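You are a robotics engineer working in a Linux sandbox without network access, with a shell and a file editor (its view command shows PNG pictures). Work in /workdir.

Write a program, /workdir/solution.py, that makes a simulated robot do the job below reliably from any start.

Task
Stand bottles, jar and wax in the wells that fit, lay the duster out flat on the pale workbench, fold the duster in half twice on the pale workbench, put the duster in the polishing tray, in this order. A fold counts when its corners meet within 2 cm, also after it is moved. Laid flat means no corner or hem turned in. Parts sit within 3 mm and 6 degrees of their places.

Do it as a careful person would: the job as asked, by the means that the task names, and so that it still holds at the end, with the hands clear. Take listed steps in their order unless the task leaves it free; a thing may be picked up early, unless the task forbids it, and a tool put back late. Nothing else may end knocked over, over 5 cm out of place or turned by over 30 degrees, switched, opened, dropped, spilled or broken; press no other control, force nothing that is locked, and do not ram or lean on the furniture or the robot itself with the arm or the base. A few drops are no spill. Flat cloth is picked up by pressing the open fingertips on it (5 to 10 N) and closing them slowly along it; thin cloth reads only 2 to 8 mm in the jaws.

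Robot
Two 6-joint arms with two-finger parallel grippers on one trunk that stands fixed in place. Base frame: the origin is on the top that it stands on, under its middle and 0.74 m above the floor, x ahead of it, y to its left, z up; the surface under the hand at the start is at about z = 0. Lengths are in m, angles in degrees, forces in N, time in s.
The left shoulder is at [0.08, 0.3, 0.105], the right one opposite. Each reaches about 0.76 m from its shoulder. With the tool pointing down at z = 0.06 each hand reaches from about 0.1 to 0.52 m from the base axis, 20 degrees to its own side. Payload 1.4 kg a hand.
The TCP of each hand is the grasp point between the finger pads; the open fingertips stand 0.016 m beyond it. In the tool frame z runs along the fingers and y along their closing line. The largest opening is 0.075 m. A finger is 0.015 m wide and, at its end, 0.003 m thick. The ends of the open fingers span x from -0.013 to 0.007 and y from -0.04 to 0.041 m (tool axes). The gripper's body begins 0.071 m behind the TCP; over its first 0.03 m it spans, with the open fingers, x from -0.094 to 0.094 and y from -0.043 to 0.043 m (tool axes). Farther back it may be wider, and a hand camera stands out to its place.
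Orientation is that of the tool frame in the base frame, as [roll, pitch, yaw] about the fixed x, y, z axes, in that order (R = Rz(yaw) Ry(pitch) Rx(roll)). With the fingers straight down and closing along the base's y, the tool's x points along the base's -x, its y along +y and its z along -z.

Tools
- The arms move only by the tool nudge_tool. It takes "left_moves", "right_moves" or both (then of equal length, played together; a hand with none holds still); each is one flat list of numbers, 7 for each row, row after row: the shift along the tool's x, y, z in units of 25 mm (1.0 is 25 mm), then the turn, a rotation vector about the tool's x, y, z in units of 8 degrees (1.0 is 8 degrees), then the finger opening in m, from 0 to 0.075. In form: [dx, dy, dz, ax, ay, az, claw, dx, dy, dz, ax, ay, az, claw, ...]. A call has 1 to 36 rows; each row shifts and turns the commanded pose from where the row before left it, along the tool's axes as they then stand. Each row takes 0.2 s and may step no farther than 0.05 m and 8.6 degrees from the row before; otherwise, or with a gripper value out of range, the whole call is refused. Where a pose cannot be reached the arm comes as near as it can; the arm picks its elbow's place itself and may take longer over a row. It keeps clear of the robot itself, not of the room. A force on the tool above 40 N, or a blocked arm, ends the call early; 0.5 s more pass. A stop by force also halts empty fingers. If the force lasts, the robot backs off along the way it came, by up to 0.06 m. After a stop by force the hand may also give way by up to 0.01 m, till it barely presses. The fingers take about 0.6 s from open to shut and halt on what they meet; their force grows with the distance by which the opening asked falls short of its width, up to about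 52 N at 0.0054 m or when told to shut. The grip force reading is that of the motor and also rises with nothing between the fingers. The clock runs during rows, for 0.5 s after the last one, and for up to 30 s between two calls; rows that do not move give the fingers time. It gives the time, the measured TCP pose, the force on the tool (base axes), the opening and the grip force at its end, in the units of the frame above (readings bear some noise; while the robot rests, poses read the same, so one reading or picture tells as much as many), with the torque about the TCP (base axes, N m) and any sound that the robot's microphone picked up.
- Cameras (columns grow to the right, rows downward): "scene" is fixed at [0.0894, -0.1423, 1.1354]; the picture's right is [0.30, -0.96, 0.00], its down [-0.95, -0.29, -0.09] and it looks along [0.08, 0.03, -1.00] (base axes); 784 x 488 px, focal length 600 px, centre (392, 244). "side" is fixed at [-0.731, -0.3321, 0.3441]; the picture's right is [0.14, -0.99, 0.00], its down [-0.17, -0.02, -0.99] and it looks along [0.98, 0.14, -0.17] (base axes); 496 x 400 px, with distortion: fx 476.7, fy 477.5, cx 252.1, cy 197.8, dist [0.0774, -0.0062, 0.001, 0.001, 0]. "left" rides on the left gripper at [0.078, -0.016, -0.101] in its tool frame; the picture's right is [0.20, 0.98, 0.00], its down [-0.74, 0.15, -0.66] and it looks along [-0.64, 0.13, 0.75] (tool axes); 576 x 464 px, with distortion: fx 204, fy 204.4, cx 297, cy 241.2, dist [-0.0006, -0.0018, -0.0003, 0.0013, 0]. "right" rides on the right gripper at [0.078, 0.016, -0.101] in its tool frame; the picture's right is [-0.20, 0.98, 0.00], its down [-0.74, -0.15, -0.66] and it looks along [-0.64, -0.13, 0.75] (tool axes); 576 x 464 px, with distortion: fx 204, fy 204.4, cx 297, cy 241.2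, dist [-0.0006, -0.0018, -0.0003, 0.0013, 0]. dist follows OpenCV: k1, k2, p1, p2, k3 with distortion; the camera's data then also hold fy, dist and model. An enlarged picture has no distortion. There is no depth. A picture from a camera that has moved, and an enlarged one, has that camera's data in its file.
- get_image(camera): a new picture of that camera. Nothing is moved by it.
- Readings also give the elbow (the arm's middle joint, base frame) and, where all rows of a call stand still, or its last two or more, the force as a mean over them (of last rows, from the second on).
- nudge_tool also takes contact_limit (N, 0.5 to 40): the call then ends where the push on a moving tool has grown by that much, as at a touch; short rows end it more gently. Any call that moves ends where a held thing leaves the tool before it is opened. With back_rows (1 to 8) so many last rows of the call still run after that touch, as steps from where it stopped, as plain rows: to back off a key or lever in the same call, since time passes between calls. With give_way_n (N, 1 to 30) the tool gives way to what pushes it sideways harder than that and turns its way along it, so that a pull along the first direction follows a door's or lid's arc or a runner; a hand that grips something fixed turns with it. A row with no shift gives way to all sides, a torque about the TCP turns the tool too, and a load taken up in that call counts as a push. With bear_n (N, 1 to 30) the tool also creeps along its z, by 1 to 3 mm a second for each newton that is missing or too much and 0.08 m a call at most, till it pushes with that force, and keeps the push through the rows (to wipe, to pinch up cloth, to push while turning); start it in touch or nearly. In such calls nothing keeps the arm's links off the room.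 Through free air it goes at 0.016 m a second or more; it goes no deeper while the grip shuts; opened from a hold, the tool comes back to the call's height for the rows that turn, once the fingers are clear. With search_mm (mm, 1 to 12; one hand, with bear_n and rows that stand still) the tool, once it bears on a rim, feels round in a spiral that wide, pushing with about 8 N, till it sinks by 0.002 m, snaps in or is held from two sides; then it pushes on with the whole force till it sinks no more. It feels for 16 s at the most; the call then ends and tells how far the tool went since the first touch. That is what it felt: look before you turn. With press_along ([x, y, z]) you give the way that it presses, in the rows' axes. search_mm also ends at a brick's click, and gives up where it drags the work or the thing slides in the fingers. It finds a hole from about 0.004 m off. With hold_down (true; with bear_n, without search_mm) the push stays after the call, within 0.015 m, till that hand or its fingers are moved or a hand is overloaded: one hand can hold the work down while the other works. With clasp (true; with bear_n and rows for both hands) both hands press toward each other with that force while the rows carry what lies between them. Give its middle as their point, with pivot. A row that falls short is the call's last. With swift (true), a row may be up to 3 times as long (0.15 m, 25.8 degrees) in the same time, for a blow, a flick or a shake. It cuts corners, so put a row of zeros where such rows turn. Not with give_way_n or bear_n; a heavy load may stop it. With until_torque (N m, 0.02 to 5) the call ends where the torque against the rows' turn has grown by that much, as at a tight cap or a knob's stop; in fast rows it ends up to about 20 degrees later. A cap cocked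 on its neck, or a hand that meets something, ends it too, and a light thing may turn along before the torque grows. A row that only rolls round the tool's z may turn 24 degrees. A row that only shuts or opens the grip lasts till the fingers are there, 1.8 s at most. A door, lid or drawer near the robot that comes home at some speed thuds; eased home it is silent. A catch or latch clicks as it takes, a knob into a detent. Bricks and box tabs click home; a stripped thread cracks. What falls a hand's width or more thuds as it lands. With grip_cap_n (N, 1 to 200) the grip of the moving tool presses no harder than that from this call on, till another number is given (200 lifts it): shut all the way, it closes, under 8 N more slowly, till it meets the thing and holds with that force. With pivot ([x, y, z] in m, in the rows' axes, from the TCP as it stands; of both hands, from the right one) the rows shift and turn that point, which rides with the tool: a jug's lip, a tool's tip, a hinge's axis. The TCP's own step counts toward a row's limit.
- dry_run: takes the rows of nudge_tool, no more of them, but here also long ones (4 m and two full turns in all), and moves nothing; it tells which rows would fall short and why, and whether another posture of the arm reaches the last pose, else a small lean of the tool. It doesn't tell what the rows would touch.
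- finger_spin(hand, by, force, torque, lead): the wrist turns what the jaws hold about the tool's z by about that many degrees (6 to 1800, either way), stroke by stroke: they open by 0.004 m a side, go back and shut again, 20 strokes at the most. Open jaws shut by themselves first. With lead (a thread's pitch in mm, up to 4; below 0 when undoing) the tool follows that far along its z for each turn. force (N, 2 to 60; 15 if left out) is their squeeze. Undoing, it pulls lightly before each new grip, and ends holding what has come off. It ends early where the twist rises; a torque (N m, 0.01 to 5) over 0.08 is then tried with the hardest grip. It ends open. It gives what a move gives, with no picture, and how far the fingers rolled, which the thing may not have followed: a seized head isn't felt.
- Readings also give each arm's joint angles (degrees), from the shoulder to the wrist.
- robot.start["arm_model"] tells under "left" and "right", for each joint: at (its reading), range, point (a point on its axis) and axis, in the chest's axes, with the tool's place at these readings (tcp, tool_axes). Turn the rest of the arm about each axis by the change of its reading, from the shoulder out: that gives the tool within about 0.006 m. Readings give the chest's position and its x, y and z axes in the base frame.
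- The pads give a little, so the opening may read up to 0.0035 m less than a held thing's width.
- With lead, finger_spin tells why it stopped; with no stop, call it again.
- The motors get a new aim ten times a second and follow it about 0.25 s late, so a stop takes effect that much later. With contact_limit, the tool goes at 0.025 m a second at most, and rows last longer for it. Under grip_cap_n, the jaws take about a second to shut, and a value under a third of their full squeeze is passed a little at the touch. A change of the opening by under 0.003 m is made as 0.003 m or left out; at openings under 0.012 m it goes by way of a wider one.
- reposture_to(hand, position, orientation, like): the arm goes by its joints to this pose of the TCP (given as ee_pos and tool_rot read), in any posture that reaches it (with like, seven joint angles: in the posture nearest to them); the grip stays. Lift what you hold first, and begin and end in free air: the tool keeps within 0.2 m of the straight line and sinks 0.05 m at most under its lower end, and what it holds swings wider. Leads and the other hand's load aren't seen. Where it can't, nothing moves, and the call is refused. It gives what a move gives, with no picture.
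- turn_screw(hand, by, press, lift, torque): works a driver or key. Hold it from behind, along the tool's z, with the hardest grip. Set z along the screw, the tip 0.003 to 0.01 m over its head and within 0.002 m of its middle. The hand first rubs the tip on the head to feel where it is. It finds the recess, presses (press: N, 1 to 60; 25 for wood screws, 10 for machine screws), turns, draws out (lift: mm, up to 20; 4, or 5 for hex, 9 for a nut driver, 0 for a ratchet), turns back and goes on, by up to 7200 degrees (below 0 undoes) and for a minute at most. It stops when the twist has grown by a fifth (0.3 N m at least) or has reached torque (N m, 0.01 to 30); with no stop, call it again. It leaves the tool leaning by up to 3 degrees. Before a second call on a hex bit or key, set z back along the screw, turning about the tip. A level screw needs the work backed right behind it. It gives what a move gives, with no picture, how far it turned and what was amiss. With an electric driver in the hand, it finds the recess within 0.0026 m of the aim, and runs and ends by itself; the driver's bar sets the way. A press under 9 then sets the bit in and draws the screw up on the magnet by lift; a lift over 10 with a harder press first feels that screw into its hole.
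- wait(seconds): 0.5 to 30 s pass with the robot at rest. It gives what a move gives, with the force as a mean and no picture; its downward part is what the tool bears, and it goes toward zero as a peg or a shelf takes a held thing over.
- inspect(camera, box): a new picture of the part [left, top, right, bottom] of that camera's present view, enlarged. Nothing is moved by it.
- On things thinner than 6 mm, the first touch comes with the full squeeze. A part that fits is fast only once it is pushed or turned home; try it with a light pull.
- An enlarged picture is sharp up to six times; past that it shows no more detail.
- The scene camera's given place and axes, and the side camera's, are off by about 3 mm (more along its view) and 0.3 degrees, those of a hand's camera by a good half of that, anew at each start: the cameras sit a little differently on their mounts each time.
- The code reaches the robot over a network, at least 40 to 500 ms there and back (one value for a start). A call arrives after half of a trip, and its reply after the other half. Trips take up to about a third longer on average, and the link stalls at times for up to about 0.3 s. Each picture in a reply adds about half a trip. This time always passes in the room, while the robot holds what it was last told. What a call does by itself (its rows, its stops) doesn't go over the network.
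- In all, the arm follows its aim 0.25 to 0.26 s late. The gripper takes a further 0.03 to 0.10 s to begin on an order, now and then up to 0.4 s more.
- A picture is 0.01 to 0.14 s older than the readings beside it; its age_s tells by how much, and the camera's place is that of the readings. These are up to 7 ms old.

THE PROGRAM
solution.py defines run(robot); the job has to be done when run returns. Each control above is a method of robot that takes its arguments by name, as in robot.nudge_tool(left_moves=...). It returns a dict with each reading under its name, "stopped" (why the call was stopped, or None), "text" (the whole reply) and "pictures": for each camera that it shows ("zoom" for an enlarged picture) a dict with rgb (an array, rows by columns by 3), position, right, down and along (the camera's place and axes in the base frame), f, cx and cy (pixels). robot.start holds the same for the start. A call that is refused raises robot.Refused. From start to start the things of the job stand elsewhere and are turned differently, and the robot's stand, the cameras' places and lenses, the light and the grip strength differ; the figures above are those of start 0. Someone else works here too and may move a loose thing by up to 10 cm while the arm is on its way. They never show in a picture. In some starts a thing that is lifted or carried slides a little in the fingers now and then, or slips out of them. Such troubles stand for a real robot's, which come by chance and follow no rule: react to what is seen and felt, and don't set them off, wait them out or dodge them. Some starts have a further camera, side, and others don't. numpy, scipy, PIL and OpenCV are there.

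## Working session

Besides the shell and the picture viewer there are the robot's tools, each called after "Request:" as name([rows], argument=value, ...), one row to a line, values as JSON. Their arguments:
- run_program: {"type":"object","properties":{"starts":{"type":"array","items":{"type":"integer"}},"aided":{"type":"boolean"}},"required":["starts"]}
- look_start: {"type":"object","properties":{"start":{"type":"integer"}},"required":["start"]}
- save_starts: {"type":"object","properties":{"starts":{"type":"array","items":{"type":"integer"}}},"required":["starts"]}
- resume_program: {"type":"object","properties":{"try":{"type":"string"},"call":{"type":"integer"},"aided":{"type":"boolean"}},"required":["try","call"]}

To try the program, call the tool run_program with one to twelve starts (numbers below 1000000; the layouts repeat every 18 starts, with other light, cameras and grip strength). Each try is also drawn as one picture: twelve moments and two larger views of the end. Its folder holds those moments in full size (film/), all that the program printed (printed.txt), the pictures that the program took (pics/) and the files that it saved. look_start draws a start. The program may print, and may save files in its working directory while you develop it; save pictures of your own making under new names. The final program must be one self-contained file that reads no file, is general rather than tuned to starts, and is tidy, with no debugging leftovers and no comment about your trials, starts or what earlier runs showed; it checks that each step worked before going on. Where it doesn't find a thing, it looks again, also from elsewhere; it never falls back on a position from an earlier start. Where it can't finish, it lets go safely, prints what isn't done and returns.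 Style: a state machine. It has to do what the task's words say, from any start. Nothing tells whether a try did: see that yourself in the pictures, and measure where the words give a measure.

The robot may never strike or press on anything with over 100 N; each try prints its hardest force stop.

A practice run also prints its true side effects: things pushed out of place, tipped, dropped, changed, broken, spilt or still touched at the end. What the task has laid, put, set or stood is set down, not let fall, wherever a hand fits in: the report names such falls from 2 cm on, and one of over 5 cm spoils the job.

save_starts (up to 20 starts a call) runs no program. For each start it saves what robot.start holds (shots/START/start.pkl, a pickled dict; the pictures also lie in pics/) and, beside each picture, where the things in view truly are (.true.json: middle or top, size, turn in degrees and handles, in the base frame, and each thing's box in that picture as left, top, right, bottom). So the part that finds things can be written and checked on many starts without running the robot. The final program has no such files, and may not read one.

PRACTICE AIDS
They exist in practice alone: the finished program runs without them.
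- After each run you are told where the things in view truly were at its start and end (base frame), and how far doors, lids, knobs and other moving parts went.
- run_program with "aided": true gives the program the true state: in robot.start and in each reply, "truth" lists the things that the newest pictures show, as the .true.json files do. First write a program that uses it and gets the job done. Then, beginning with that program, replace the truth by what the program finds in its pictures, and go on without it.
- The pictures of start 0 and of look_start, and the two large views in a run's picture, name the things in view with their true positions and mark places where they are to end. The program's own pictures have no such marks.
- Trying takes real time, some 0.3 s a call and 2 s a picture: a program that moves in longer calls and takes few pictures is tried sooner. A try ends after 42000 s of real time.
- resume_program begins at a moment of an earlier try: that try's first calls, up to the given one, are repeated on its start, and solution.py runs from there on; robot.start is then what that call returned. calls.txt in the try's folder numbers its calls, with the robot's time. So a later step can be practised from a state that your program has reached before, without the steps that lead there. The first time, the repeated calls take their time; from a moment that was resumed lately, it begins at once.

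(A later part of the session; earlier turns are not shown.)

```bash
cd /workdir; cat parts/30_tray.py parts/40_room.py
```

```text
# ------------------------------------------------------ the tray and its things

class Container:
    """A round container: its well (in the tray's axes) and its outline, bottom up."""

    def __init__(self, name, well_x, well_radius, radius, shoulder, cap_radius, height, grip_height):
        self.name, self.well, self.well_radius = name, vec(well_x, 0.116), well_radius
        self.radius, self.shoulder, self.cap_radius = radius, shoulder, cap_radius
        self.height, self.grip_height = height, grip_height
        self.foot = None


FLOOR, RACK_TOP, RIM_TOP, RACK_FRONT = 0.006, 0.0203, 0.028, 0.08
TRAY_HALF, TRAY_INNER = np.array([0.12, 0.16]), np.array([0.1132, 0.1532])


def make_containers():
    return [Container("pumice jar", 0.030, 0.025, 0.024, 0.055, 0.0245, 0.055, 0.041),
            Container("wax stick", 0.089, 0.0165, 0.0155, 0.075, 0.016, 0.075, 0.052),
            Container("oil bottle", -0.030, 0.013, 0.012, 0.052, 0.008, 0.080, 0.042),
            Container("shellac bottle", -0.085, 0.020, 0.019, 0.066, 0.0095, 0.095, 0.052)]


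def tints(rgb, blur):
    """Log brightness, redness and yellowness, which the light changes only by a constant."""
    r, g, b = np.moveaxis(np.log(cv2.GaussianBlur(rgb.astype(np.float32), (0, 0), blur) + 4), -1, 0)
    return g, r - g, g - b


def edge_layers(rgb, blur):
    """The two images in which the tray's edges are sought: brightness and warmth."""
    light, red, yellow = tints(rgb, blur)
    return np.dstack([np.exp(light) / 100, 3 * red + 1.5 * yellow])


class Edges:
    """Points on a model's outlines, with normals, the layer that shows them and their sense."""

    def __init__(self):
        self.parts = []

    def add(self, points, normals, layer, sense, visible=True):
        count = len(points)
        rest = [np.broadcast_to(v, count) for v in (layer, sense, visible)]
        self.parts.append((points, np.broadcast_to(normals, points.shape), *rest))

    def arrays(self):
        return [np.concatenate(column) for column in zip(*self.parts)]


def on_level(points, eye, z):
    """Where the sight lines through the points cross the level z."""
    return points + (eye - points) * ((z - points[..., 2]) / (eye[2] - points[..., 2]))[..., None]


def hidden_by(points, eye, foot, radius, height):
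    """Which points an upright cylinder hides from the eye."""
    low, run = points[:, :2], (on_level(points, eye, foot[2] + height) - points)[:, :2]
    t = np.clip(((foot[:2] - low) * run).sum(1) / ((run ** 2).sum(1) + 1e-12), 0, 1)
    return np.linalg.norm(low + t[:, None] * run - foot[:2], axis=1) < radius


class Tray:
    """The tray's place and the model of its edges, which also serves to locate cameras."""

    def __init__(self, containers):
        self.containers = containers
        self.middle, self.yaw = None, 0.0

    def to_base(self, local):
        return np.asarray(local) @ rot_z(self.yaw).T + vec(self.middle, 0)

    def to_local(self, points):
        return (np.asarray(points) - vec(self.middle, 0)) @ rot_z(self.yaw)

    def put(self, place):
        """Note a new place (x, y, yaw); what stands in the tray goes along."""
        things = [(t, self.to_local(t.foot)) for t in self.containers if t.foot is not None]
        self.middle, self.yaw = place[:2], place[2]
        for thing, local in things:
            thing.foot = self.to_base(local)

    def outline(self, grow=0.0, z=0.0):
        return self.to_base([vec((TRAY_HALF + grow) * s, z) for s in ((1, 1), (-1, 1), (-1, -1), (1, -1))])

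    def well(self, thing):
        return self.to_base(vec(thing.well, FLOOR))

    def gap(self, places):
        """Level distance of places from the tray's outside."""
        local = (np.asarray(places)[..., :2] - self.middle) @ rot_z(self.yaw)[:2, :2]
        return np.linalg.norm(np.maximum(abs(local) - TRAY_HALF, 0), axis=-1)

    def edges(self, eye):
        """The edges that show from the eye: points, normals, layers and senses, in the base frame."""
        eye_local, model = self.to_local(eye), Edges()
        ring = np.array([vec(toward(a), 0) for a in range(0, 360, 10)])

        def over_rim(points):
            return (abs(on_level(points, eye_local, RIM_TOP)[:, :2]) < TRAY_INNER - 0.003).all(1)

        def straight(axis, at, z, ends, count):
            points = np.column_stack([np.full(count, at), np.linspace(*ends, count), np.full(count, z)])
            return points[:, [1, 0, 2]] if axis else points

        for thing in self.containers:
            top, bottom = (vec(thing.well, z) + thing.well_radius * ring for z in (RACK_TOP, FLOOR))
            past = [np.linalg.norm(on_level(p, eye_local, z)[:, :2] - thing.well, axis=1) - thing.well_radius
                    for p, z in ((top, FLOOR), (bottom, RACK_TOP))]
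            model.add(top, ring, 0, np.sign(past[0]), (abs(past[0]) > 0.003) & over_rim(top))
            model.add(bottom, ring, 0, -1, (past[1] < -0.003) & over_rim(bottom))
        front = straight(1, RACK_FRONT, RACK_TOP if eye_local[1] > RACK_FRONT else FLOOR, (-0.1, 0.1), 30)
        model.add(front, [0, -1, 0], 0, 1, over_rim(front))
        for axis, sign in itertools.product((0, 1), (-1, 1)):
            normal, out = sign * np.eye(3)[axis], sign * eye_local[axis]
            if (axis, sign) != (1, -1):
                ends, count = ((-0.1, 0.1), 30) if axis else ((0.09, 0.143), 10)
                z = RACK_TOP if out < TRAY_INNER[axis] else 0.026
                model.add(straight(axis, sign * TRAY_INNER[axis], z, ends, count), normal, 0, 1)
            span = TRAY_HALF[1 - axis] - 0.015
            z = 0.0236 if out < TRAY_HALF[axis] else 0.005
            model.add(straight(axis, sign * (TRAY_HALF[axis] + 0.0004), z, (-span, span), 32), normal, 1, -1)
        points, normals, layers, senses, visible = model.arrays()
        points, normals = self.to_base(points), normals @ rot_z(self.yaw).T
        for thing in self.containers:
            if thing.foot is not None:
                visible = visible & ~hidden_by(points, eye, thing.foot, thing.radius + 0.005, thing.height + 0.003)
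        return points[visible], normals[visible], layers[visible], senses[visible]

    def find(self, cam):
        """Search a whole scene picture for a warm rectangle with a dark rack at one end."""
        grid = Grid([-0.05, -0.55], [0.75, 0.55], 0.004)
        rgb, seen = grid.picture(cam, 0.015)
        light, red, yellow = tints(rgb, 0.8)
        wood = seen & (yellow > np.percentile(yellow[seen], 45))
        warm = np.clip((red - np.median(red[wood])) / 0.1, -0.3, 1) * seen
        rack = np.clip((np.median(light[wood]) - light) / 0.5, 0, 1) * np.clip(warm, 0, 1)
        cells = (np.moveaxis(np.indices((113, 113)), 0, -1) - 56) * grid.cell
        rough = []
        for yaw in range(0, 360, 3):
            local = cells @ rot_z(yaw)[:2, :2]
            inside = (abs(local) < TRAY_HALF).all(-1)
            around = (abs(local) < TRAY_HALF + 0.025).all(-1) & ~inside
            end = inside & (local[..., 1] > RACK_FRONT)
            score = sum(cv2.filter2D(layer.astype(np.float32), -1, (a / a.sum() - b / b.sum()).astype(np.float32))
                        for layer, a, b in ((warm, inside, around), (rack, end, inside & ~end)))
            rough.append((score.max(), grid.place(np.unravel_index(score.argmax(), score.shape)), yaw))
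        fits = []
        while rough:
            self.put(vec(*max(rough, key=lambda r: r[0])[1:]))
            rough = [r for r in rough if abs(wrap(r[2] - self.yaw)) > 25]
            fits.append((self.fit(cam), self.middle, self.yaw))
        agreement, *place = max(fits, key=lambda f: f[0])
        self.put(vec(*place))
        return agreement

    def fit(self, cam, blocked=None, doubt=9):
        """Refine a place that is off by up to doubt mm; gives the share of edges that agree."""
        pixel = cam["f"] / dist(cam["position"], vec(self.middle, 0)) / 1000
        for reach in (doubt, 9, 5, 3, 1.5, 1):
            found = EdgeMatch(cam, self.edges(cam["position"]), max(reach * pixel, 2), blocked)
            if found.count < 40:
                return 0.0
            pivot = vec(self.middle, 0)
            fit = least_squares(lambda x: found.misfit(nudged(cam, vec(x[:2], 0, 0, 0, x[2]), pivot)), np.zeros(3),
                                loss="cauchy", f_scale=max(0.5, reach * pixel / 5))
            self.put(vec(self.middle - fit.x[:2] / 1000, self.yaw - fit.x[2]))
        return found.agreement(nudged(cam, vec(fit.x[:2], 0, 0, 0, fit.x[2]), pivot), max(1.0, 0.7 * pixel))

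    def locate_camera(self, cam, pivot, spread, search):
        """Where a hand camera truly was, from the tray's edges: camera, covariance and agreement."""
        blocked = finger_mask(cam["rgb"])
        results = []
        for change in self.likely_turns(cam, pivot, blocked) if search else [np.zeros(6)]:
            for reach in (8, 5, 3, 2):
                now = nudged(cam, change, pivot)
                found = EdgeMatch(now, self.edges(now["position"]), reach, blocked)
                if found.count < 25:
                    break
                fit = least_squares(lambda x: vec(found.misfit(nudged(cam, x, pivot)), 0.4 * x / spread), change,
                                    loss="cauchy", f_scale=max(0.4, reach / 5))
                change = fit.x
            else:
                now = nudged(cam, change, pivot)
                at_camera = np.eye(6)
                at_camera[:3, 3:] = np.radians(1000) * np.cross(np.eye(3), now["position"] - pivot).T
                covariance = at_camera @ np.linalg.inv(fit.jac.T @ fit.jac) @ at_camera.T * 0.5
                results.append((now, covariance, found.agreement(now, 0.8)))
        return max(results, key=lambda r: r[2], default=(cam, None, 0.0))

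    def likely_turns(self, cam, pivot, blocked):
        """The few turns of a camera that bring the model's edges nearest to the picture's."""
        points, normals, layers, senses = self.edges(cam["position"])
        across = image_normals(cam, points, normals)
        steps = np.arange(-7.5, 7.6, 1.5)
        changes = np.array([vec(0, 0, 0, turn) for turn in itertools.product(steps, repeat=3)])
        pixels = np.array([project(nudged(cam, x, pivot), points) for x in changes])
        image = edge_layers(cam["rgb"], 2.5)
        jump = (sample(image, pixels + 3 * across) - sample(image, pixels - 3 * across))[:, np.arange(len(points)), layers]
        usable = in_picture(cam, pixels, 3) & (sample(blocked, pixels) == 0)
        chosen = []
        for k in np.argsort(-(np.clip(jump * senses, -0.3, 0.3) * usable).sum(1)):
            if all(abs(changes[k] - other).max() > 2 for other in chosen):
                chosen.append(changes[k])
                if len(chosen) == 4:
                    break
        return chosen


def finger_mask(rgb):
    """The dark grey gripper in the lower part of a hand picture."""
    smooth = cv2.GaussianBlur(rgb.astype(np.float32), (0, 0), 1.5)
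    most, least = smooth.max(2), smooth.min(2)
    mask = (most - least < 0.22 * most + 3) & (most < 110)
    mask[:int(0.41 * len(mask))] = False
    return cv2.dilate(mask.astype(np.uint8), np.ones((9, 9), np.uint8))


def image_normals(cam, points, normals):
    """Unit vectors in the picture across level edges, on the side of their normals."""
    pixels = project(cam, points)
    across = (project(cam, points + 1e-4 * np.cross(normals, UP)) - pixels)[:, ::-1] * [1, -1]
    across /= np.linalg.norm(across, axis=1, keepdims=True) + 1e-12
    return across * np.sign(((project(cam, points + 1e-4 * normals) - pixels) * across).sum(1))[:, None]


def strongest_steps(profiles, offsets):
    """Place and size of the steepest rise in each profile, favouring the middle."""
    slope, offsets = profiles[:, 2:] - profiles[:, :-2], offsets[1:-1]
    k = np.clip((slope * np.exp(-0.5 * (offsets / offsets[-1]) ** 2)).argmax(1), 1, len(offsets) - 2)
    before, peak, after = (slope[np.arange(len(k)), k + d] for d in (-1, 0, 1))
    fine = 0.5 * (before - after) / np.minimum(before - 2 * peak + after, -1e-9)
    return offsets[k] + np.clip(fine, -1, 1) * (offsets[1] - offsets[0]), peak * (peak >= before) * (peak >= after)


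class EdgeMatch:
    """A model's edge points paired with the edges found next to them in a picture."""

    def __init__(self, cam, edges, reach, blocked=None):
        pixels = project(cam, edges[0])
        usable = in_picture(cam, pixels, 3) & (True if blocked is None else sample(blocked, pixels) == 0)
        points, normals, layers, senses, pixels = (a[usable] for a in (*edges, pixels))
        across = image_normals(cam, points, normals)
        offsets = np.arange(-reach - 1, reach + 1.01, 0.5)
        profiles = sample(edge_layers(cam["rgb"], max(0.9, reach / 4)), pixels[:, None] + offsets[:, None] * across[:, None])
        place, size = strongest_steps(profiles[np.arange(len(points)), :, layers] * senses[:, None], offsets)
        good = size > 0.012
        self.total, self.count = len(points), good.sum()
        self.points, self.across, self.pixels = points[good], across[good], (pixels + place[:, None] * across)[good]
        self.weight = (np.minimum(size / 0.06, 1) * np.where(layers == 1, 0.5, 1))[good]

    def distances(self, cam):
        return ((project(cam, self.points) - self.pixels) * self.across).sum(1)

    def misfit(self, cam):
        return self.distances(cam) * self.weight

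    def agreement(self, cam, within):
        return float((abs(self.distances(cam)) < within).sum() / self.total)

# ------------------------------------------------------------------- the room

RAISED = [(-35, 75, 60), (-10, 70, 70), (-25, 105, 70), (-10, 35, 65), (20, 45, 70)]
BACK_LIMIT, FRONT_LIMIT, SIDE_LIMIT, CLUTTER_TOP = -0.17, 0.72, 0.43, 0.13


def prism_gap(level_gap, z, top):
    return np.hypot(level_gap, np.maximum(z - top, 0))


def ball_gap(ours, theirs):
    return float((np.linalg.norm(ours[0][:, None] - theirs[0], axis=2) - ours[1][:, None] - theirs[1]).min())


class Room:
    """What the arms must keep clear of, and the ways round it."""

    def __init__(self, rig, tray):
        self.rig, self.tray = rig, tray
        self.grid = Grid([-0.25, -1.0], [0.8, 1.0], 0.005)
        self.bare = np.zeros(self.grid.shape, bool)
        self.clutter_gap = np.ones(self.grid.shape)
        self.open_side = 0

    def clearance(self, arm, q, width=OPEN, touching=False, spare=None, others=True):
        """Least gap between an arm and its surroundings; touching fingers may be at bench or tray."""
        centres, radii = arm.spheres(q, width)
        x, y, z = centres.T
        low = np.minimum(z, prism_gap(self.tray.gap(centres), z, RIM_TOP))
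        low[:4] += touching
        gaps = [low, x - BACK_LIMIT, FRONT_LIMIT - x, np.hypot(x, y) - 0.045,
                prism_gap(self.grid.read(self.clutter_gap, centres), z, CLUTTER_TOP)]
        gaps += [SIDE_LIMIT - side * y for side in (1, -1) if side != self.open_side]
        gaps += [prism_gap(np.maximum(np.hypot(x - t.foot[0], y - t.foot[1]) - t.radius, 0), z, t.foot[2] + t.height)
                 for t in self.tray.containers if t.foot is not None and t is not spare]
        for other in self.rig.arms:
            mount = prism_gap(np.maximum(np.hypot(x - other.axis[0], y - other.axis[1]) - 0.05, 0), z, 0.14)
            plate = np.linalg.norm(np.maximum(abs(centres[:, :2] - other.axis[:2]) - [0.04, 0.1], 0), axis=1)
            gaps += [np.minimum(mount, prism_gap(plate, z, 0.02)) + (np.arange(len(z)) > 19)]
            if others and other is not arm:
                theirs, sizes = other.resting_spheres()
                gaps.append((np.linalg.norm(centres[:, None] - theirs, axis=2) - sizes).min(1) - 0.02)
        return float((np.min(gaps, 0) - radii).min())

    def route(self, arm, goal, margin):
        """A joint path to the goal that keeps its distance, by way of raised postures if need be."""
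        start = arm.motor_joints(arm.aim)
        margin = min(margin, *(self.clearance(arm, q, arm.width) - 0.004 for q in (start, goal)))
        leaving, arriving = ([vec(q[0], *posture, 0, q[5]) for posture in RAISED] for q in (start, goal))
        ahead = [vec(bearing, *posture, 0, 0) for bearing in (-20 * arm.side, 0) for posture in RAISED]
        ways = [[]] + [[q] for q in leaving + arriving + ahead] + [[a, b] for a in leaving for b in arriving]
        ways += [[a, b, c] for a, c in zip(leaving, arriving) for b in ahead]
        legs = {}

        def leg(a, b):
            key = a.tobytes() + b.tobytes()
            if key not in legs:
                path = arm.sweep(a, b)
                legs[key] = path if all(self.clearance(arm, q, arm.width) >= margin for q in path) else None
            return legs[key]

        for stops in sorted(([start, *way, goal] for way in ways), key=lambda s: abs(np.diff(s, axis=0))[:, :5].sum()):
            if all(leg(a, b) for a, b in zip(stops, stops[1:])):
                return [q for a, b in zip(stops, stops[1:]) for q in leg(a, b)]
        return None

    def travel(self, arm, goal, width=None):
        self.make_way(arm, [goal])
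        path = self.route(arm, goal, 0.02 if arm.calibrated else 0.04)
        if path is None:
            raise Setback(f"no free way for the {arm.name} arm")
        if arm.play(path, width):
            raise Setback(f"the {arm.name} arm met something on its way")

    def make_way(self, arm, path):
        """Send the other arm off if it stands near a path of this one."""
        other = self.rig.other(arm)
        taken = [np.concatenate(part) for part in zip(*(arm.spheres(q, OPEN) for q in path))]
        if ball_gap(taken, other.resting_spheres()) < 0.05 and not other.holding:
            self.stand_aside(other, lambda q: max(0.08 - ball_gap(taken, other.spheres(q, OPEN)), 0))

    def hidden(self, arm, q, points):
        """Which points the arm hides from the scene camera."""
        centres, radii = arm.spheres(q, arm.width)
        eye = self.rig.scene["position"]
        rays = (points - eye) / np.linalg.norm(points - eye, axis=1, keepdims=True)
        return (np.linalg.norm(np.cross(rays[:, None], centres - eye), axis=2) < radii + 0.02).any(1)

    def clear_view(self, points):
        for arm in sorted((a for a in self.rig.arms if not a.holding), key=lambda a: a.tip()[2]):
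            if self.hidden(arm, arm.motor_joints(arm.aim), points).any() or arm.tip()[2] < 0.15:
                self.stand_aside(arm, lambda q: self.hidden(arm, q, points).mean())

    def stand_aside(self, arm, cost):
        """Raise an arm to the posture of least cost that it can get to."""
        now = arm.motor_joints(arm.aim)
        spots = [vec(arm.side * bearing, *posture, 0, 0) for bearing in range(-50, 111, 10) for posture in RAISED]
        spots = [q for q in spots if self.clearance(arm, q) > 0.03 and arm.side * arm.true_pose(q)[0][1] > 0.12]
        for q in sorted(spots, key=lambda q: cost(q) + abs(q - now).sum() / 20000)[:15]:
            path = self.route(arm, q, 0.02 if arm.calibrated else 0.04)
            if abs(q - now).max() < 1 or (path and not arm.play(path)):
                return
        raise Setback(f"the {arm.name} arm cannot stand aside")

    def arm_mask(self, cam):
        """Where the arms show in a picture of the scene camera."""
        mask = np.zeros(cam["rgb"].shape[:2], np.uint8)
        for arm in self.rig.arms:
            centres, radii = arm.resting_spheres()
            sizes = cam["f"] * (radii + 0.012) / ((centres - cam["position"]) @ cam["along"])
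            for pixel, size in zip(project(cam, centres), sizes):
                cv2.circle(mask, tuple(int(v) for v in pixel), int(size), 1, -1)
        return mask


# ---------------------------------------------------------------- calibration

def hand_camera_at(arm, q):
    """The hand camera as it would stand at joint angles q."""
    p, R = arm.true_pose(q)
    return carried(arm.camera, R, p)


def hand_picture(rig, arm):
    arm.hold()
    return arm.true_camera(rig.picture(arm.name), arm.motor_joints())


def in_hand_view(cam, points):
    """Which points show in a hand picture beside and above the fingers."""
    pixels = project(cam, points)
    size = np.array(cam["rgb"].shape[1::-1])
    u, v = (pixels / size).T
    return in_picture(cam, pixels, 10) & ((v < 0.46) | ((abs(u - 0.5) > 0.27) & (v < 0.62)))


def tray_views(room, arm, count):
    """Postures, as unlike each other as can be, from which the hand camera sees the tray well."""
    tray, random = room.tray, np.random.default_rng(0)
    wells = np.array([tray.well(thing) for thing in tray.containers])
    views = []
    for _ in range(6000):
        p = vec(random.uniform(0.1, 0.55), arm.side * random.uniform(-0.12, 0.38), random.uniform(0.11, 0.22))
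        bearing = arm.bearing(p)
        R = leaning(bearing + random.uniform(-110, 110), random.uniform(0, 40), bearing + random.uniform(-50, 50))
        q = arm.joints_for(p, R)
        if slack(q) < 4:
            continue
        cam = hand_camera_at(arm, q)
        if (in_hand_view(cam, wells).sum() >= 3 and in_hand_view(cam, tray.outline()).sum() >= 2
                and dist(cam["position"], vec(tray.middle, 0)) < 0.42 and room.clearance(arm, q, others=False) > 0.045):
            views.append((dist(cam["position"], wells.mean(0)), q))
    views = [q for _, q in sorted(views, key=lambda v: v[0])[:max(len(views) // 2, 3 * count)]]
    chosen = views[:1]
    while len(chosen) < min(count, len(views)):
        chosen.append(max(views, key=lambda q: min(dist(q, other) for other in chosen)))
    order = chosen[:1]
    while len(order) < len(chosen):
        order.append(min((q for q in chosen if not any(q is o for o in order)), key=lambda q: dist(q, order[-1])))
    return order


def sight_tray(room, arm):
    """Locate the hand camera by the tray, learn from it, and give the located picture (or None)."""
    cam, q = room.rig.picture(arm.name), arm.motor_joints()
    unsure = len(arm.sightings) < 3
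    spread = vec([12] * 3, [3] * 3) if unsure else vec([5] * 3, [1.2] * 3)
    seen, covariance, agreement = room.tray.locate_camera(arm.true_camera(cam, q), arm.pose()[0] + 0.1 * UP,
                                                          spread, unsure)
    if agreement < 0.5:
        return None
    arm.learn(cam, q, seen, covariance)
    return seen


def calibrate(room, arm):
    """Show the tray to the hand camera from several postures and fit the arm's errors."""
    arm.sightings, arm.errors = [], 0 * arm.errors
    for q in tray_views(room, arm, 9):
        room.make_way(arm, [q])
        if room.route(arm, q, 0.04):
            room.travel(arm, q, OPEN)
            arm.hold()
            sight_tray(room, arm)
    misfit = abs(arm.misfit(arm.errors))[len(arm.errors):]
    if len(arm.sightings) < 5 or np.median(misfit) > 1.5:
        raise Setback(f"the {arm.name} arm could not be calibrated")
    arm.calibrated = True
```

```bash
cd /workdir; cat parts/50_slide.py parts/60_cloth.py parts/70_hands.py
```

```text
# ----------------------------------------------------------- sliding the tray

RIM_SPOTS = ([(vec(side * 0.1166, y), 90) for side in (-1, 1) for y in (-0.13, -0.09, -0.04, 0.0, 0.04)]
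             + [(vec(x, -0.1566), 0) for x in (-0.08, 0.0, 0.08)])


def tray_from_above(room):
    """Measure the tray's place with the scene camera; gives the enlarged picture, or None."""
    rig, tray = room.rig, room.tray
    for again in (False, True):
        if again:
            believed = vec(tray.middle, tray.yaw)
            if tray.find(rig.picture("scene")) < 0.45:
                tray.put(believed)
                break
        points = tray.to_base([vec(x, y, 0) for x in np.linspace(-0.13, 0.13, 6) for y in np.linspace(-0.17, 0.17, 7)])
        room.clear_view(points)
        view = rig.close_up("scene", rig.scene, np.vstack([tray.outline(0.02), tray.outline(0, 0.1)]))
        blocked, believed = room.arm_mask(view), vec(tray.middle, tray.yaw)
        pixels = project(view, points)
        shown = in_picture(view, pixels) & (sample(blocked, pixels) == 0)
        if shown.mean() > 0.55 and tray.fit(view, blocked, 20) > 0.5:
            return view
        tray.put(believed)
    return None


def find_tray(room):
    """Measure the tray's place, from above or else with a hand camera; gives the picture."""
    view, tray = tray_from_above(room), room.tray
    if view is not None:
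        return view
    for arm in sorted((a for a in room.rig.arms if a.calibrated), key=lambda a: -a.radius(tray.middle)):
        for q in tray_views(room, arm, 3):
            room.travel(arm, q, OPEN)
            view, believed = hand_picture(room.rig, arm), vec(tray.middle, tray.yaw)
            if tray.fit(view, finger_mask(view["rgb"]), 20) > 0.45:
                return view
            tray.put(believed)
    raise Setback("the tray is not to be seen")


def tray_course(tray, stops):
    """Places (x, y, yaw) of the tray, a small step apart, on its way through the stops."""
    course = [vec(tray.middle, tray.yaw)]
    for stop in stops:
        start = course[-1]
        move = vec(stop[:2] - start[:2], wrap(stop[2] - start[2]))
        count = int(max(1, np.linalg.norm(move[:2]) / 0.012, abs(move[2]) / 3))
        course += [start + move * k / count for k in range(1, count + 1)]
    return course


def rim_pose(place, spot, yaw, lean):
    R = rot_z(place[2]) @ leaning(yaw, lean, yaw)
    return vec(place[:2], 0) + rot_z(place[2]) @ vec(spot, 0.012) - R @ FINGERTIP, R


def best_rim_grip(room, course):
    """The arm and the poses with which one grip on the rim takes the tray farthest along its course."""
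    tray, best = room.tray, (0, None, [])
    for arm, (spot, along), flip, lean in itertools.product(room.rig.arms, RIM_SPOTS, (0, 180), (0, -15, 15, -30, 30)):
        poses, least = [], 90
        for place in course:
            pose = rim_pose(place, spot, along + flip, lean)
            q = arm.joints_for(*pose)
            if min(slack(q), slack(arm.joints_for(pose[0] + 0.045 * UP, pose[1]))) < 3:
                break
            tray.put(place)
            if room.clearance(arm, q, 0.024, touching=True, others=False) < 0.006:
                break
            poses.append(pose)
            least = min(least, slack(q))
        score = len(poses) + (min(least, 20) - abs(lean) / 3) / 40
        if len(poses) > 1 and score > best[0]:
            best = score, arm, poses
    tray.put(course[0])
    return best[1:]


def slide_tray(room, goal):
    """Slide the tray by its rim to a place (x, y, yaw), turning it where there is room to."""
    rig, tray = room.rig, room.tray
    for _ in range(8):
        turn = abs(wrap(goal[2] - tray.yaw))
        if dist(tray.middle, goal[:2]) < 0.012 and turn < 3:
            return
        room_to_turn = vec(0.29, np.clip(tray.middle[1], -0.08, 0.08))
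        course = tray_course(tray, [vec(room_to_turn, tray.yaw), vec(room_to_turn, goal[2]), goal] if turn > 10 else [goal])
        arm, poses = best_rim_grip(room, course)
        if arm is None:
            raise Setback("no grip on the tray's rim is within reach")
        p, R = poses[0]
        room.make_way(arm, [arm.joints_for(*pose) for pose in poses[::4]])
        room.travel(arm, arm.joints_for(p + 0.045 * UP, R), 0.024)
        arm.settle(p + 0.03 * UP, R)
        if not arm.follow([(p, R)], step=0.01, contact_limit=15):
            arm.hold(0.0)
            if 0.003 < arm.reading("width") < 0.01:
                if not arm.follow(poses[1:], step=0.015):
                    arm.settle(*poses[-1])
                tray.put(course[np.argmin([dist(pose[0], arm.pose()[0]) for pose in poses])])
        arm.hold(0.024)
        arm.shift(0.04 * UP)
        find_tray(room)
    raise Setback("the tray did not get to its place")


# ------------------------------------------------------------ seeing the duster

SIDE = 0.356


def yellowness(rgb):
    return tints(rgb, 0.7)[2]


class Tip:
    """A pointed place of the duster's outline, with the directions of its two flanks."""

    def __init__(self, index, place, rays):
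        self.index, self.place, self.rays = index, place, rays
        self.inward = heading(rays[0] + rays[1])
        self.angle = abs(wrap(heading(rays[0]) - heading(rays[1])))


class Stretch:
    """A fairly straight part of the outline between two tips, and how well it lies along the weave."""

    def __init__(self, ends, bulge, along_weave):
        self.ends, self.bulge, self.along_weave = ends, bulge, along_weave
        self.length = dist(ends[0].place, ends[1].place)
        self.middle = (ends[0].place + ends[1].place) / 2


class Outline:
    """The duster as one picture shows it, laid out on the bench."""

    def __init__(self, room, cam, blocked, low, high):
        self.grid = Grid(low, high, 0.0015)
        self.rgb, seen = self.grid.picture(cam, 0.003)
        places = self.grid.places()
        self.seen = seen & (sample(blocked, project(cam, np.dstack([places, 0 * seen]))) == 0)
        yellow = yellowness(self.rgb)
        wood = np.percentile(yellow[self.seen & (room.tray.gap(places) > 0.01) & room.grid.read(room.bare, places)], 25)
        mask = ndimage.binary_opening((yellow > wood + 0.2) & seen & (room.tray.gap(places) > 0.01), iterations=2)
        labels, count = ndimage.label(mask)
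        self.mask = ndimage.binary_fill_holes(labels == 1 + np.argmax(np.bincount(labels.ravel(), minlength=2)[1:]))
        self.area = self.mask.sum() * self.grid.cell ** 2
        contour = max(cv2.findContours(self.mask.astype(np.uint8), cv2.RETR_EXTERNAL, cv2.CHAIN_APPROX_NONE)[0], key=len)
        self.rim = self.grid.place(contour[:, 0, ::-1])
        self.cells = places[self.mask]
        self.middle = self.cells.mean(0)
        self.depth = ndimage.distance_transform_edt(self.mask) * self.grid.cell

    def tips(self):
        """The outline's pointed places that lie in plain view."""
        disc = np.hypot(*(np.indices((41, 41)) - 20)) * self.grid.cell < 0.025
        angles = 360 * self.grid.read(cv2.filter2D(self.mask.astype(np.float32), -1, disc / disc.sum()), self.rim) - 8
        view = self.grid.read(ndimage.distance_transform_edt(np.pad(self.seen, 1))[1:-1, 1:-1], self.rim) * self.grid.cell
        tips = []
        for k in np.flatnonzero((angles == ndimage.minimum_filter1d(angles, 31, mode="wrap")) & (angles < 145) & (view > 0.01)):
            flanks = [self.rim[(k + way * np.arange(5, 28)) % len(self.rim)] for way in (1, -1)]
            middles = [flank.mean(0) for flank in flanks]
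            rays = [np.linalg.svd(flank - middle)[2][0] for flank, middle in zip(flanks, middles)]
            rays = [ray * np.sign(ray @ (middle - self.rim[k])) for ray, middle in zip(rays, middles)]
            apex = middles[0] + rays[0] * np.linalg.lstsq(np.transpose(rays), middles[1] - middles[0], rcond=None)[0][0]
            if all(dist(self.rim[k], tip.place) > 0.015 for tip in tips):
                tips.append(Tip(k, apex if dist(apex, self.rim[k]) < 0.007 else self.rim[k], rays))
        return tips

    def weave(self):
        """For each cell, the strength of the red check line through it times e to the 4i(its heading)."""
        red = tints(self.rgb, 1.2)[1]
        xx, xy, yy = (cv2.Sobel(red, cv2.CV_32F, 2 - k, k, ksize=5) for k in (2, 1, 0))
        bend = (xx - yy + 2j * xy)[self.mask]
        strength = np.minimum(abs(bend), np.maximum(-(xx + yy)[self.mask], 0)) * (self.depth[self.mask] > 0.006)
        return np.maximum(strength - 2 * np.median(abs(bend)), 0) * np.exp(2j * np.angle(bend))

    def stretches(self):
        weave, found = self.weave(), []
        for a, b in itertools.permutations(self.tips(), 2):
            along, length = unit(b.place - a.place), dist(a.place, b.place)
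            across = np.array([-along[1], along[0]])
            bulge = abs((np.roll(self.rim, -a.index, 0)[:(b.index - a.index) % len(self.rim) + 1] - a.place) @ across).max()
            if length > 0.13 and bulge < 0.012 + 0.06 * length:
                run, depth = ((self.cells - a.place) @ np.column_stack([along, across])).T
                lines = weave[(run > 0) & (run < length) & (abs(depth) < 0.06)]
                match = (lines.sum() * np.exp(-4j * np.radians(heading(along)))).real / (abs(lines).sum() + 1e-9)
                found.append(Stretch((a, b), bulge, match))
        return found

    def corners(self):
        """The four tips nearest to the corners of the enclosing rectangle, in their order round it, or None."""
        box, tips = cv2.boxPoints(cv2.minAreaRect(self.rim.astype(np.float32))), self.tips()
        found = [min(tips, key=lambda tip: dist(tip.place, corner), default=None) for corner in box]
        return found if len(set(found)) == 4 else None

    def on_check_line(self, place, along):
        """The place moved sideways onto the red line that runs near it for some way along a direction."""
        offsets, across = np.arange(-0.014, 0.0141, 0.0005), toward(heading(along) + 90)
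        places = place + offsets[:, None, None] * across + np.linspace(-0.005, 0.025, 15)[:, None] * along
        redness = sample(tints(self.rgb, 0.8)[1], self.grid.index(places)[..., ::-1] + 0.5).mean(1)
        return place + offsets[redness.argmax()] * across

    def spot(self, tip, yaw, width):
        """The place nearest to a tip where both open fingers come down on cloth, or None."""
        near = self.cells[np.linalg.norm(self.cells - tip.place, axis=1) < 0.06]
        soles = np.array([side * width / 2 * toward(yaw + 90) + end * 0.003 * toward(yaw) for side in (-1, 1) for end in (-1, 1)])
        near = near[self.grid.read(self.depth, near[:, None] + soles).min(1) > 0.006]
        return near[np.linalg.norm(near - tip.place, axis=1).argmin()] if len(near) else None

# ---------------------------------------------------------- handling the duster

HOVER = 0.05


def attitude(yaw, lean):
    """Tool axes for a yaw and a lean about the closing line, which keeps the two fingertips level."""
    return leaning(yaw, lean, yaw)


class Pinch:
    """A way to pinch cloth: the tool's pose with its open fingertips on the bench, and its drift in closing."""

    def __init__(self, arm, spot, yaw, lean, width, drift=(0, 0)):
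        self.arm, self.spot, self.yaw, self.lean, self.width = arm, spot, yaw, lean, width
        self.R = attitude(yaw, lean)
        self.p = vec(spot, 0) - self.R @ FINGERTIP
        self.drift = vec(drift, 0)
        self.end = spot + self.drift[:2]

    def pose(self, height=0.0, shut=False):
        return self.p + height * UP + shut * self.drift, self.R

    def postures(self):
        """Joint angles and openings: hovering, set down, and shut."""
        return [(self.arm.joints_for(*self.pose(z, shut)), 0.0 if shut else self.width)
                for z, shut in ((HOVER, False), (0, False), (0, True))]


class Hands:
    """Pinching, carrying and laying cloth with one arm or both."""

    def __init__(self, room):
        self.room, self.rig = room, room.rig

    def holders(self):
        return [arm for arm in self.rig.arms if arm.holding]

    def pinches(self, arm, spot, yaw, width, drift=(0, 0)):
        """The pinches on a spot that an arm can make, by their lean about the closing line, upright first."""
        for lean in sorted(range(-45, 46, 5), key=abs):
            pinch = Pinch(arm, spot, yaw, lean, width, drift)
            postures = pinch.postures()
            if all(slack(q) > 3 for q, _ in postures) and all(
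                    self.room.clearance(arm, q, w, touching=True, others=False) > 0.004 for q, w in postures):
                yield pinch

    def together(self, left, right):
        """Of the pinches open to the two hands, the most upright two that keep the arms apart, or None."""
        for both in sorted(itertools.product(left, right), key=lambda both: sum(p.lean ** 2 for p in both)):
            balls = [[pinch.arm.spheres(q, w) for q, w in pinch.postures()] for pinch in both]
            if min(ball_gap(a, b) for a, b in itertools.product(*balls)) > 0.028:
                return both
        return None

    def take(self, pinches, force=7):
        """Press the open fingertips on the cloth and close them slowly; tells whether all hold some."""
        rig, arms, width = self.rig, [pinch.arm for pinch in pinches], pinches[0].width
        for pinch in pinches:
            self.room.travel(pinch.arm, pinch.postures()[0][0], width)
        rig.follow(arms, [[pinch.pose(0.025) for pinch in pinches]], step=0.02)
        rig.settle(arms, [pinch.pose(0.025) for pinch in pinches])
        rig.follow(arms, [[pinch.pose(0.006) for pinch in pinches]], step=0.008)
        if force>7:
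            self.stroke(pinches, [width] * 10 + list(np.arange(width, 0.0145, -0.004)), force)
            rig.shift(arms, 0.004 * UP, width=0.015)
            rig.hold(arms, 0.0, 3)
        else:
            self.stroke(pinches, [width] * 10 + list(np.arange(width, 0.0125, -0.004)) + [0.0] * 4, force)
        rig.hold(arms, rows=2, grip_cap_n=40)
        rig.shift(arms, 0.008 * UP, grip_cap_n=200)
        for arm, pinch in zip(arms, pinches):
            arm.attitude, arm.holding = (pinch.yaw, pinch.lean), arm.reading("width") > 0.001
        return all(arm.holding for arm in arms)

    def stroke(self, pinches, widths, force):
        """Press on the bench while the opening runs through the widths and the hands drift along."""
        arms, widths = [pinch.arm for pinch in pinches], np.array(widths)
        down = unit(sum(pinch.R.T @ -UP for pinch in pinches)).tolist()
        for _ in range(4):
            paths = [[pinch.arm.joints_for(p + pinch.drift * (widths[0] - width) / pinch.width, R) for width in widths]
                     for pinch, (p, R) in zip(pinches, (arm.aimed() for arm in arms))]
            if not self.rig.play(arms, paths, widths, bear_n=force, press_along=down):
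                break
            widths = widths[abs(widths - np.mean([arm.reading("width") for arm in arms])).argmin():]

    def undo(self, pinches):
        """Undo pinches on the bench: the opening fingers spread the gathered cloth again."""
        width = pinches[0].width
        self.rig.follow([pinch.arm for pinch in pinches], [[pinch.pose(0.006, shut=True) for pinch in pinches]], step=0.008)
        self.stroke(pinches, [0.0] * 8 + list(np.arange(0.013, width, 0.004)) + [width] * 2, 5)
        for pinch in pinches:
            pinch.arm.holding = False

    def let_go(self, arms, width=0.03):
        self.rig.hold(arms, width, 2)
        for arm in arms:
            arm.holding = False
        self.rig.shift(arms, 0.04 * UP, step=0.02)

    def pose(self, arm, tip, roll, lean, liked=0):
        """The pose with the fingertips at a place whose outward pitch is nearest to the liked one."""
        for pitch in sorted(range(-30, 100, 2), key=lambda pitch: abs(pitch - liked)):
            R = rot_z(arm.bearing(tip)) @ rot_y(-pitch) @ attitude(roll, lean)
            q = arm.joints_for(tip - R @ FINGERTIP, R)
            if slack(q) > 4 and self.room.clearance(arm, q, 0.0, touching=True, others=False) > 0.004:
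                return tip - R @ FINGERTIP, R
        raise Setback(f"the {arm.name} hand cannot get to {np.round(tip, 2)}")

    def course(self, arms, stations):
        """The arms' poses, a short way apart, through stations that give (x, y, z, yaw, lean) for each fingertip."""
        stops = np.array([[vec(at[:3], wrap(at[3] - arm.bearing(at)), at[4]) for arm, at in zip(arms, station)]
                          for station in stations])
        poses = []
        for last, move in zip(stops, np.diff(stops, axis=0)):
            count = int(1 + max(np.linalg.norm(move[:, :3], axis=1).max() / 0.05, abs(move[:, 3]).max() / 15))
            for k in range(1, count + 1):
                poses.append(self.poses(arms, last + move * k / count))
        return poses

    def poses(self, arms, stop):
        """Poses for (x, y, z, roll, lean) of each hand; two hands pitch as far as it takes to keep them apart."""
        for pitch in range(0, 61, 6):
            poses = [self.pose(arm, at[:3], np.clip(at[3], -105, 105), at[4], pitch) for arm, at in zip(arms, stop)]
            if len(arms) == 1 or self.gap([arm.joints_for(*pose) for arm, pose in zip(arms, poses)]) > 0.025:
                return poses
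        raise Setback("the arms would meet")

    def gap(self, joints, width=0.0):
        return ball_gap(*(arm.spheres(q, width) for arm, q in zip(self.rig.arms, joints)))

    def carry(self, arms, stations, step=0.03, last=()):
        paths = lines(arms, [*self.course(arms, [[vec(arm.tip(), arm.attitude) for arm in arms], *stations]), *last], step, 6)
        if len(arms) == 1:
            self.room.make_way(arms[0], paths[0][::3])
        self.run(arms, paths)
        for arm, at in zip(arms, stations[-1]):
            arm.attitude = at[3:]

    def run(self, arms, paths, **options):
        stopped = self.rig.play(arms, paths, **options)
        for arm in arms:
            arm.holding = arm.holding and arm.reading("width") > 0.001
        if stopped or not all(arm.holding for arm in arms):
            raise Setback(stopped or "the duster slipped out of the fingers")

    def shake(self, arms, times):
        """Jerk the hanging cloth up and down so that its tangles drop out."""
        poses = [arm.aimed() for arm in arms]
        drops = (0.06, 0.0) * times + (0.0,) * 4
        self.run(arms, [[arm.joints_for(p - drop * UP, R) for drop in drops] for arm, (p, R) in zip(arms, poses)], swift=True)


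def bar(middle, z, span, yaws, turn=0.0, leans=(0, 0)):
    """A station for both hands, a span apart on a line that is turned from the y axis."""
    return [vec(middle + side * span / 2 * toward(90 + turn), z, yaw + turn, lean)
            for side, yaw, lean in zip((1, -1), yaws, leans)]


class Pair:
    """Two pinches and the way on which they lift the cloth until it hangs across the robot's front."""

    def __init__(self, pinches, turn, centre_y):
        self.pinches, self.turn, self.centre_y = pinches, turn, centre_y
        self.yaws = [pinch.yaw - turn for pinch in pinches]
        line = pinches[0].end - pinches[1].end
        self.span = np.linalg.norm(line)
        middle, goal, slant = pinches[1].end + line / 2, vec(0.37, centre_y), wrap(heading(line) - 90)
        self.lift = [bar(middle + (goal - middle) * t, 0.06 + 0.2 * t, self.span - 0.004,
                         [y + (turn - slant) * (1 - t) for y in self.yaws], slant * (1 - t)) for t in np.linspace(0, 1, 5)]

    def at(self, x, z):
        return bar(vec(x, self.centre_y), z, self.span - 0.004, self.yaws)


def plan_pair(hands, outline, stretch, centre_y, width=0.05):
    """The best way for the two hands to take a stretch by its ends, or None."""
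    options = []
    for tips in (stretch.ends, stretch.ends[::-1]):
        turn = wrap(heading(tips[0].place - tips[1].place) - 90)
        choices = [[], []]
        for arm, tip, choice in zip(hands.rig.arms, tips, choices):
            for yaw, lean in itertools.product((0, -45, 45, -90) if abs(turn) < 125 else (), (0, 24)):
                spot = outline.spot(tip, turn + arm.side * yaw, width)
                pinch = None if spot is None else hands.reach(arm, spot, turn + arm.side * yaw, width, lean)
                if pinch:
                    choice.append((abs(yaw) / 90 + abs(pinch.lean) / 45 + dist(spot, tip.place) / 0.02, pinch))
        options += [(a[0] + b[0] + abs(turn) / 45, Pair([a[1], b[1]], turn, centre_y)) for a, b in itertools.product(*choices)]
    for _, pair in sorted(options, key=lambda option: option[0]):
        if min(hands.gap([pair.pinches[0].joints(a), pair.pinches[1].joints(b)], width)
               for a, b in ((0, 0), (0, 0.05), (0.05, 0))) > 0.028:
            try:
                hands.course(hands.rig.arms, [[vec(p.spot, 0.01, p.yaw) for p in pair.pinches], *pair.lift, pair.at(0.17, 0.015)])
                return pair
            except Setback:
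                continue
    return None
```

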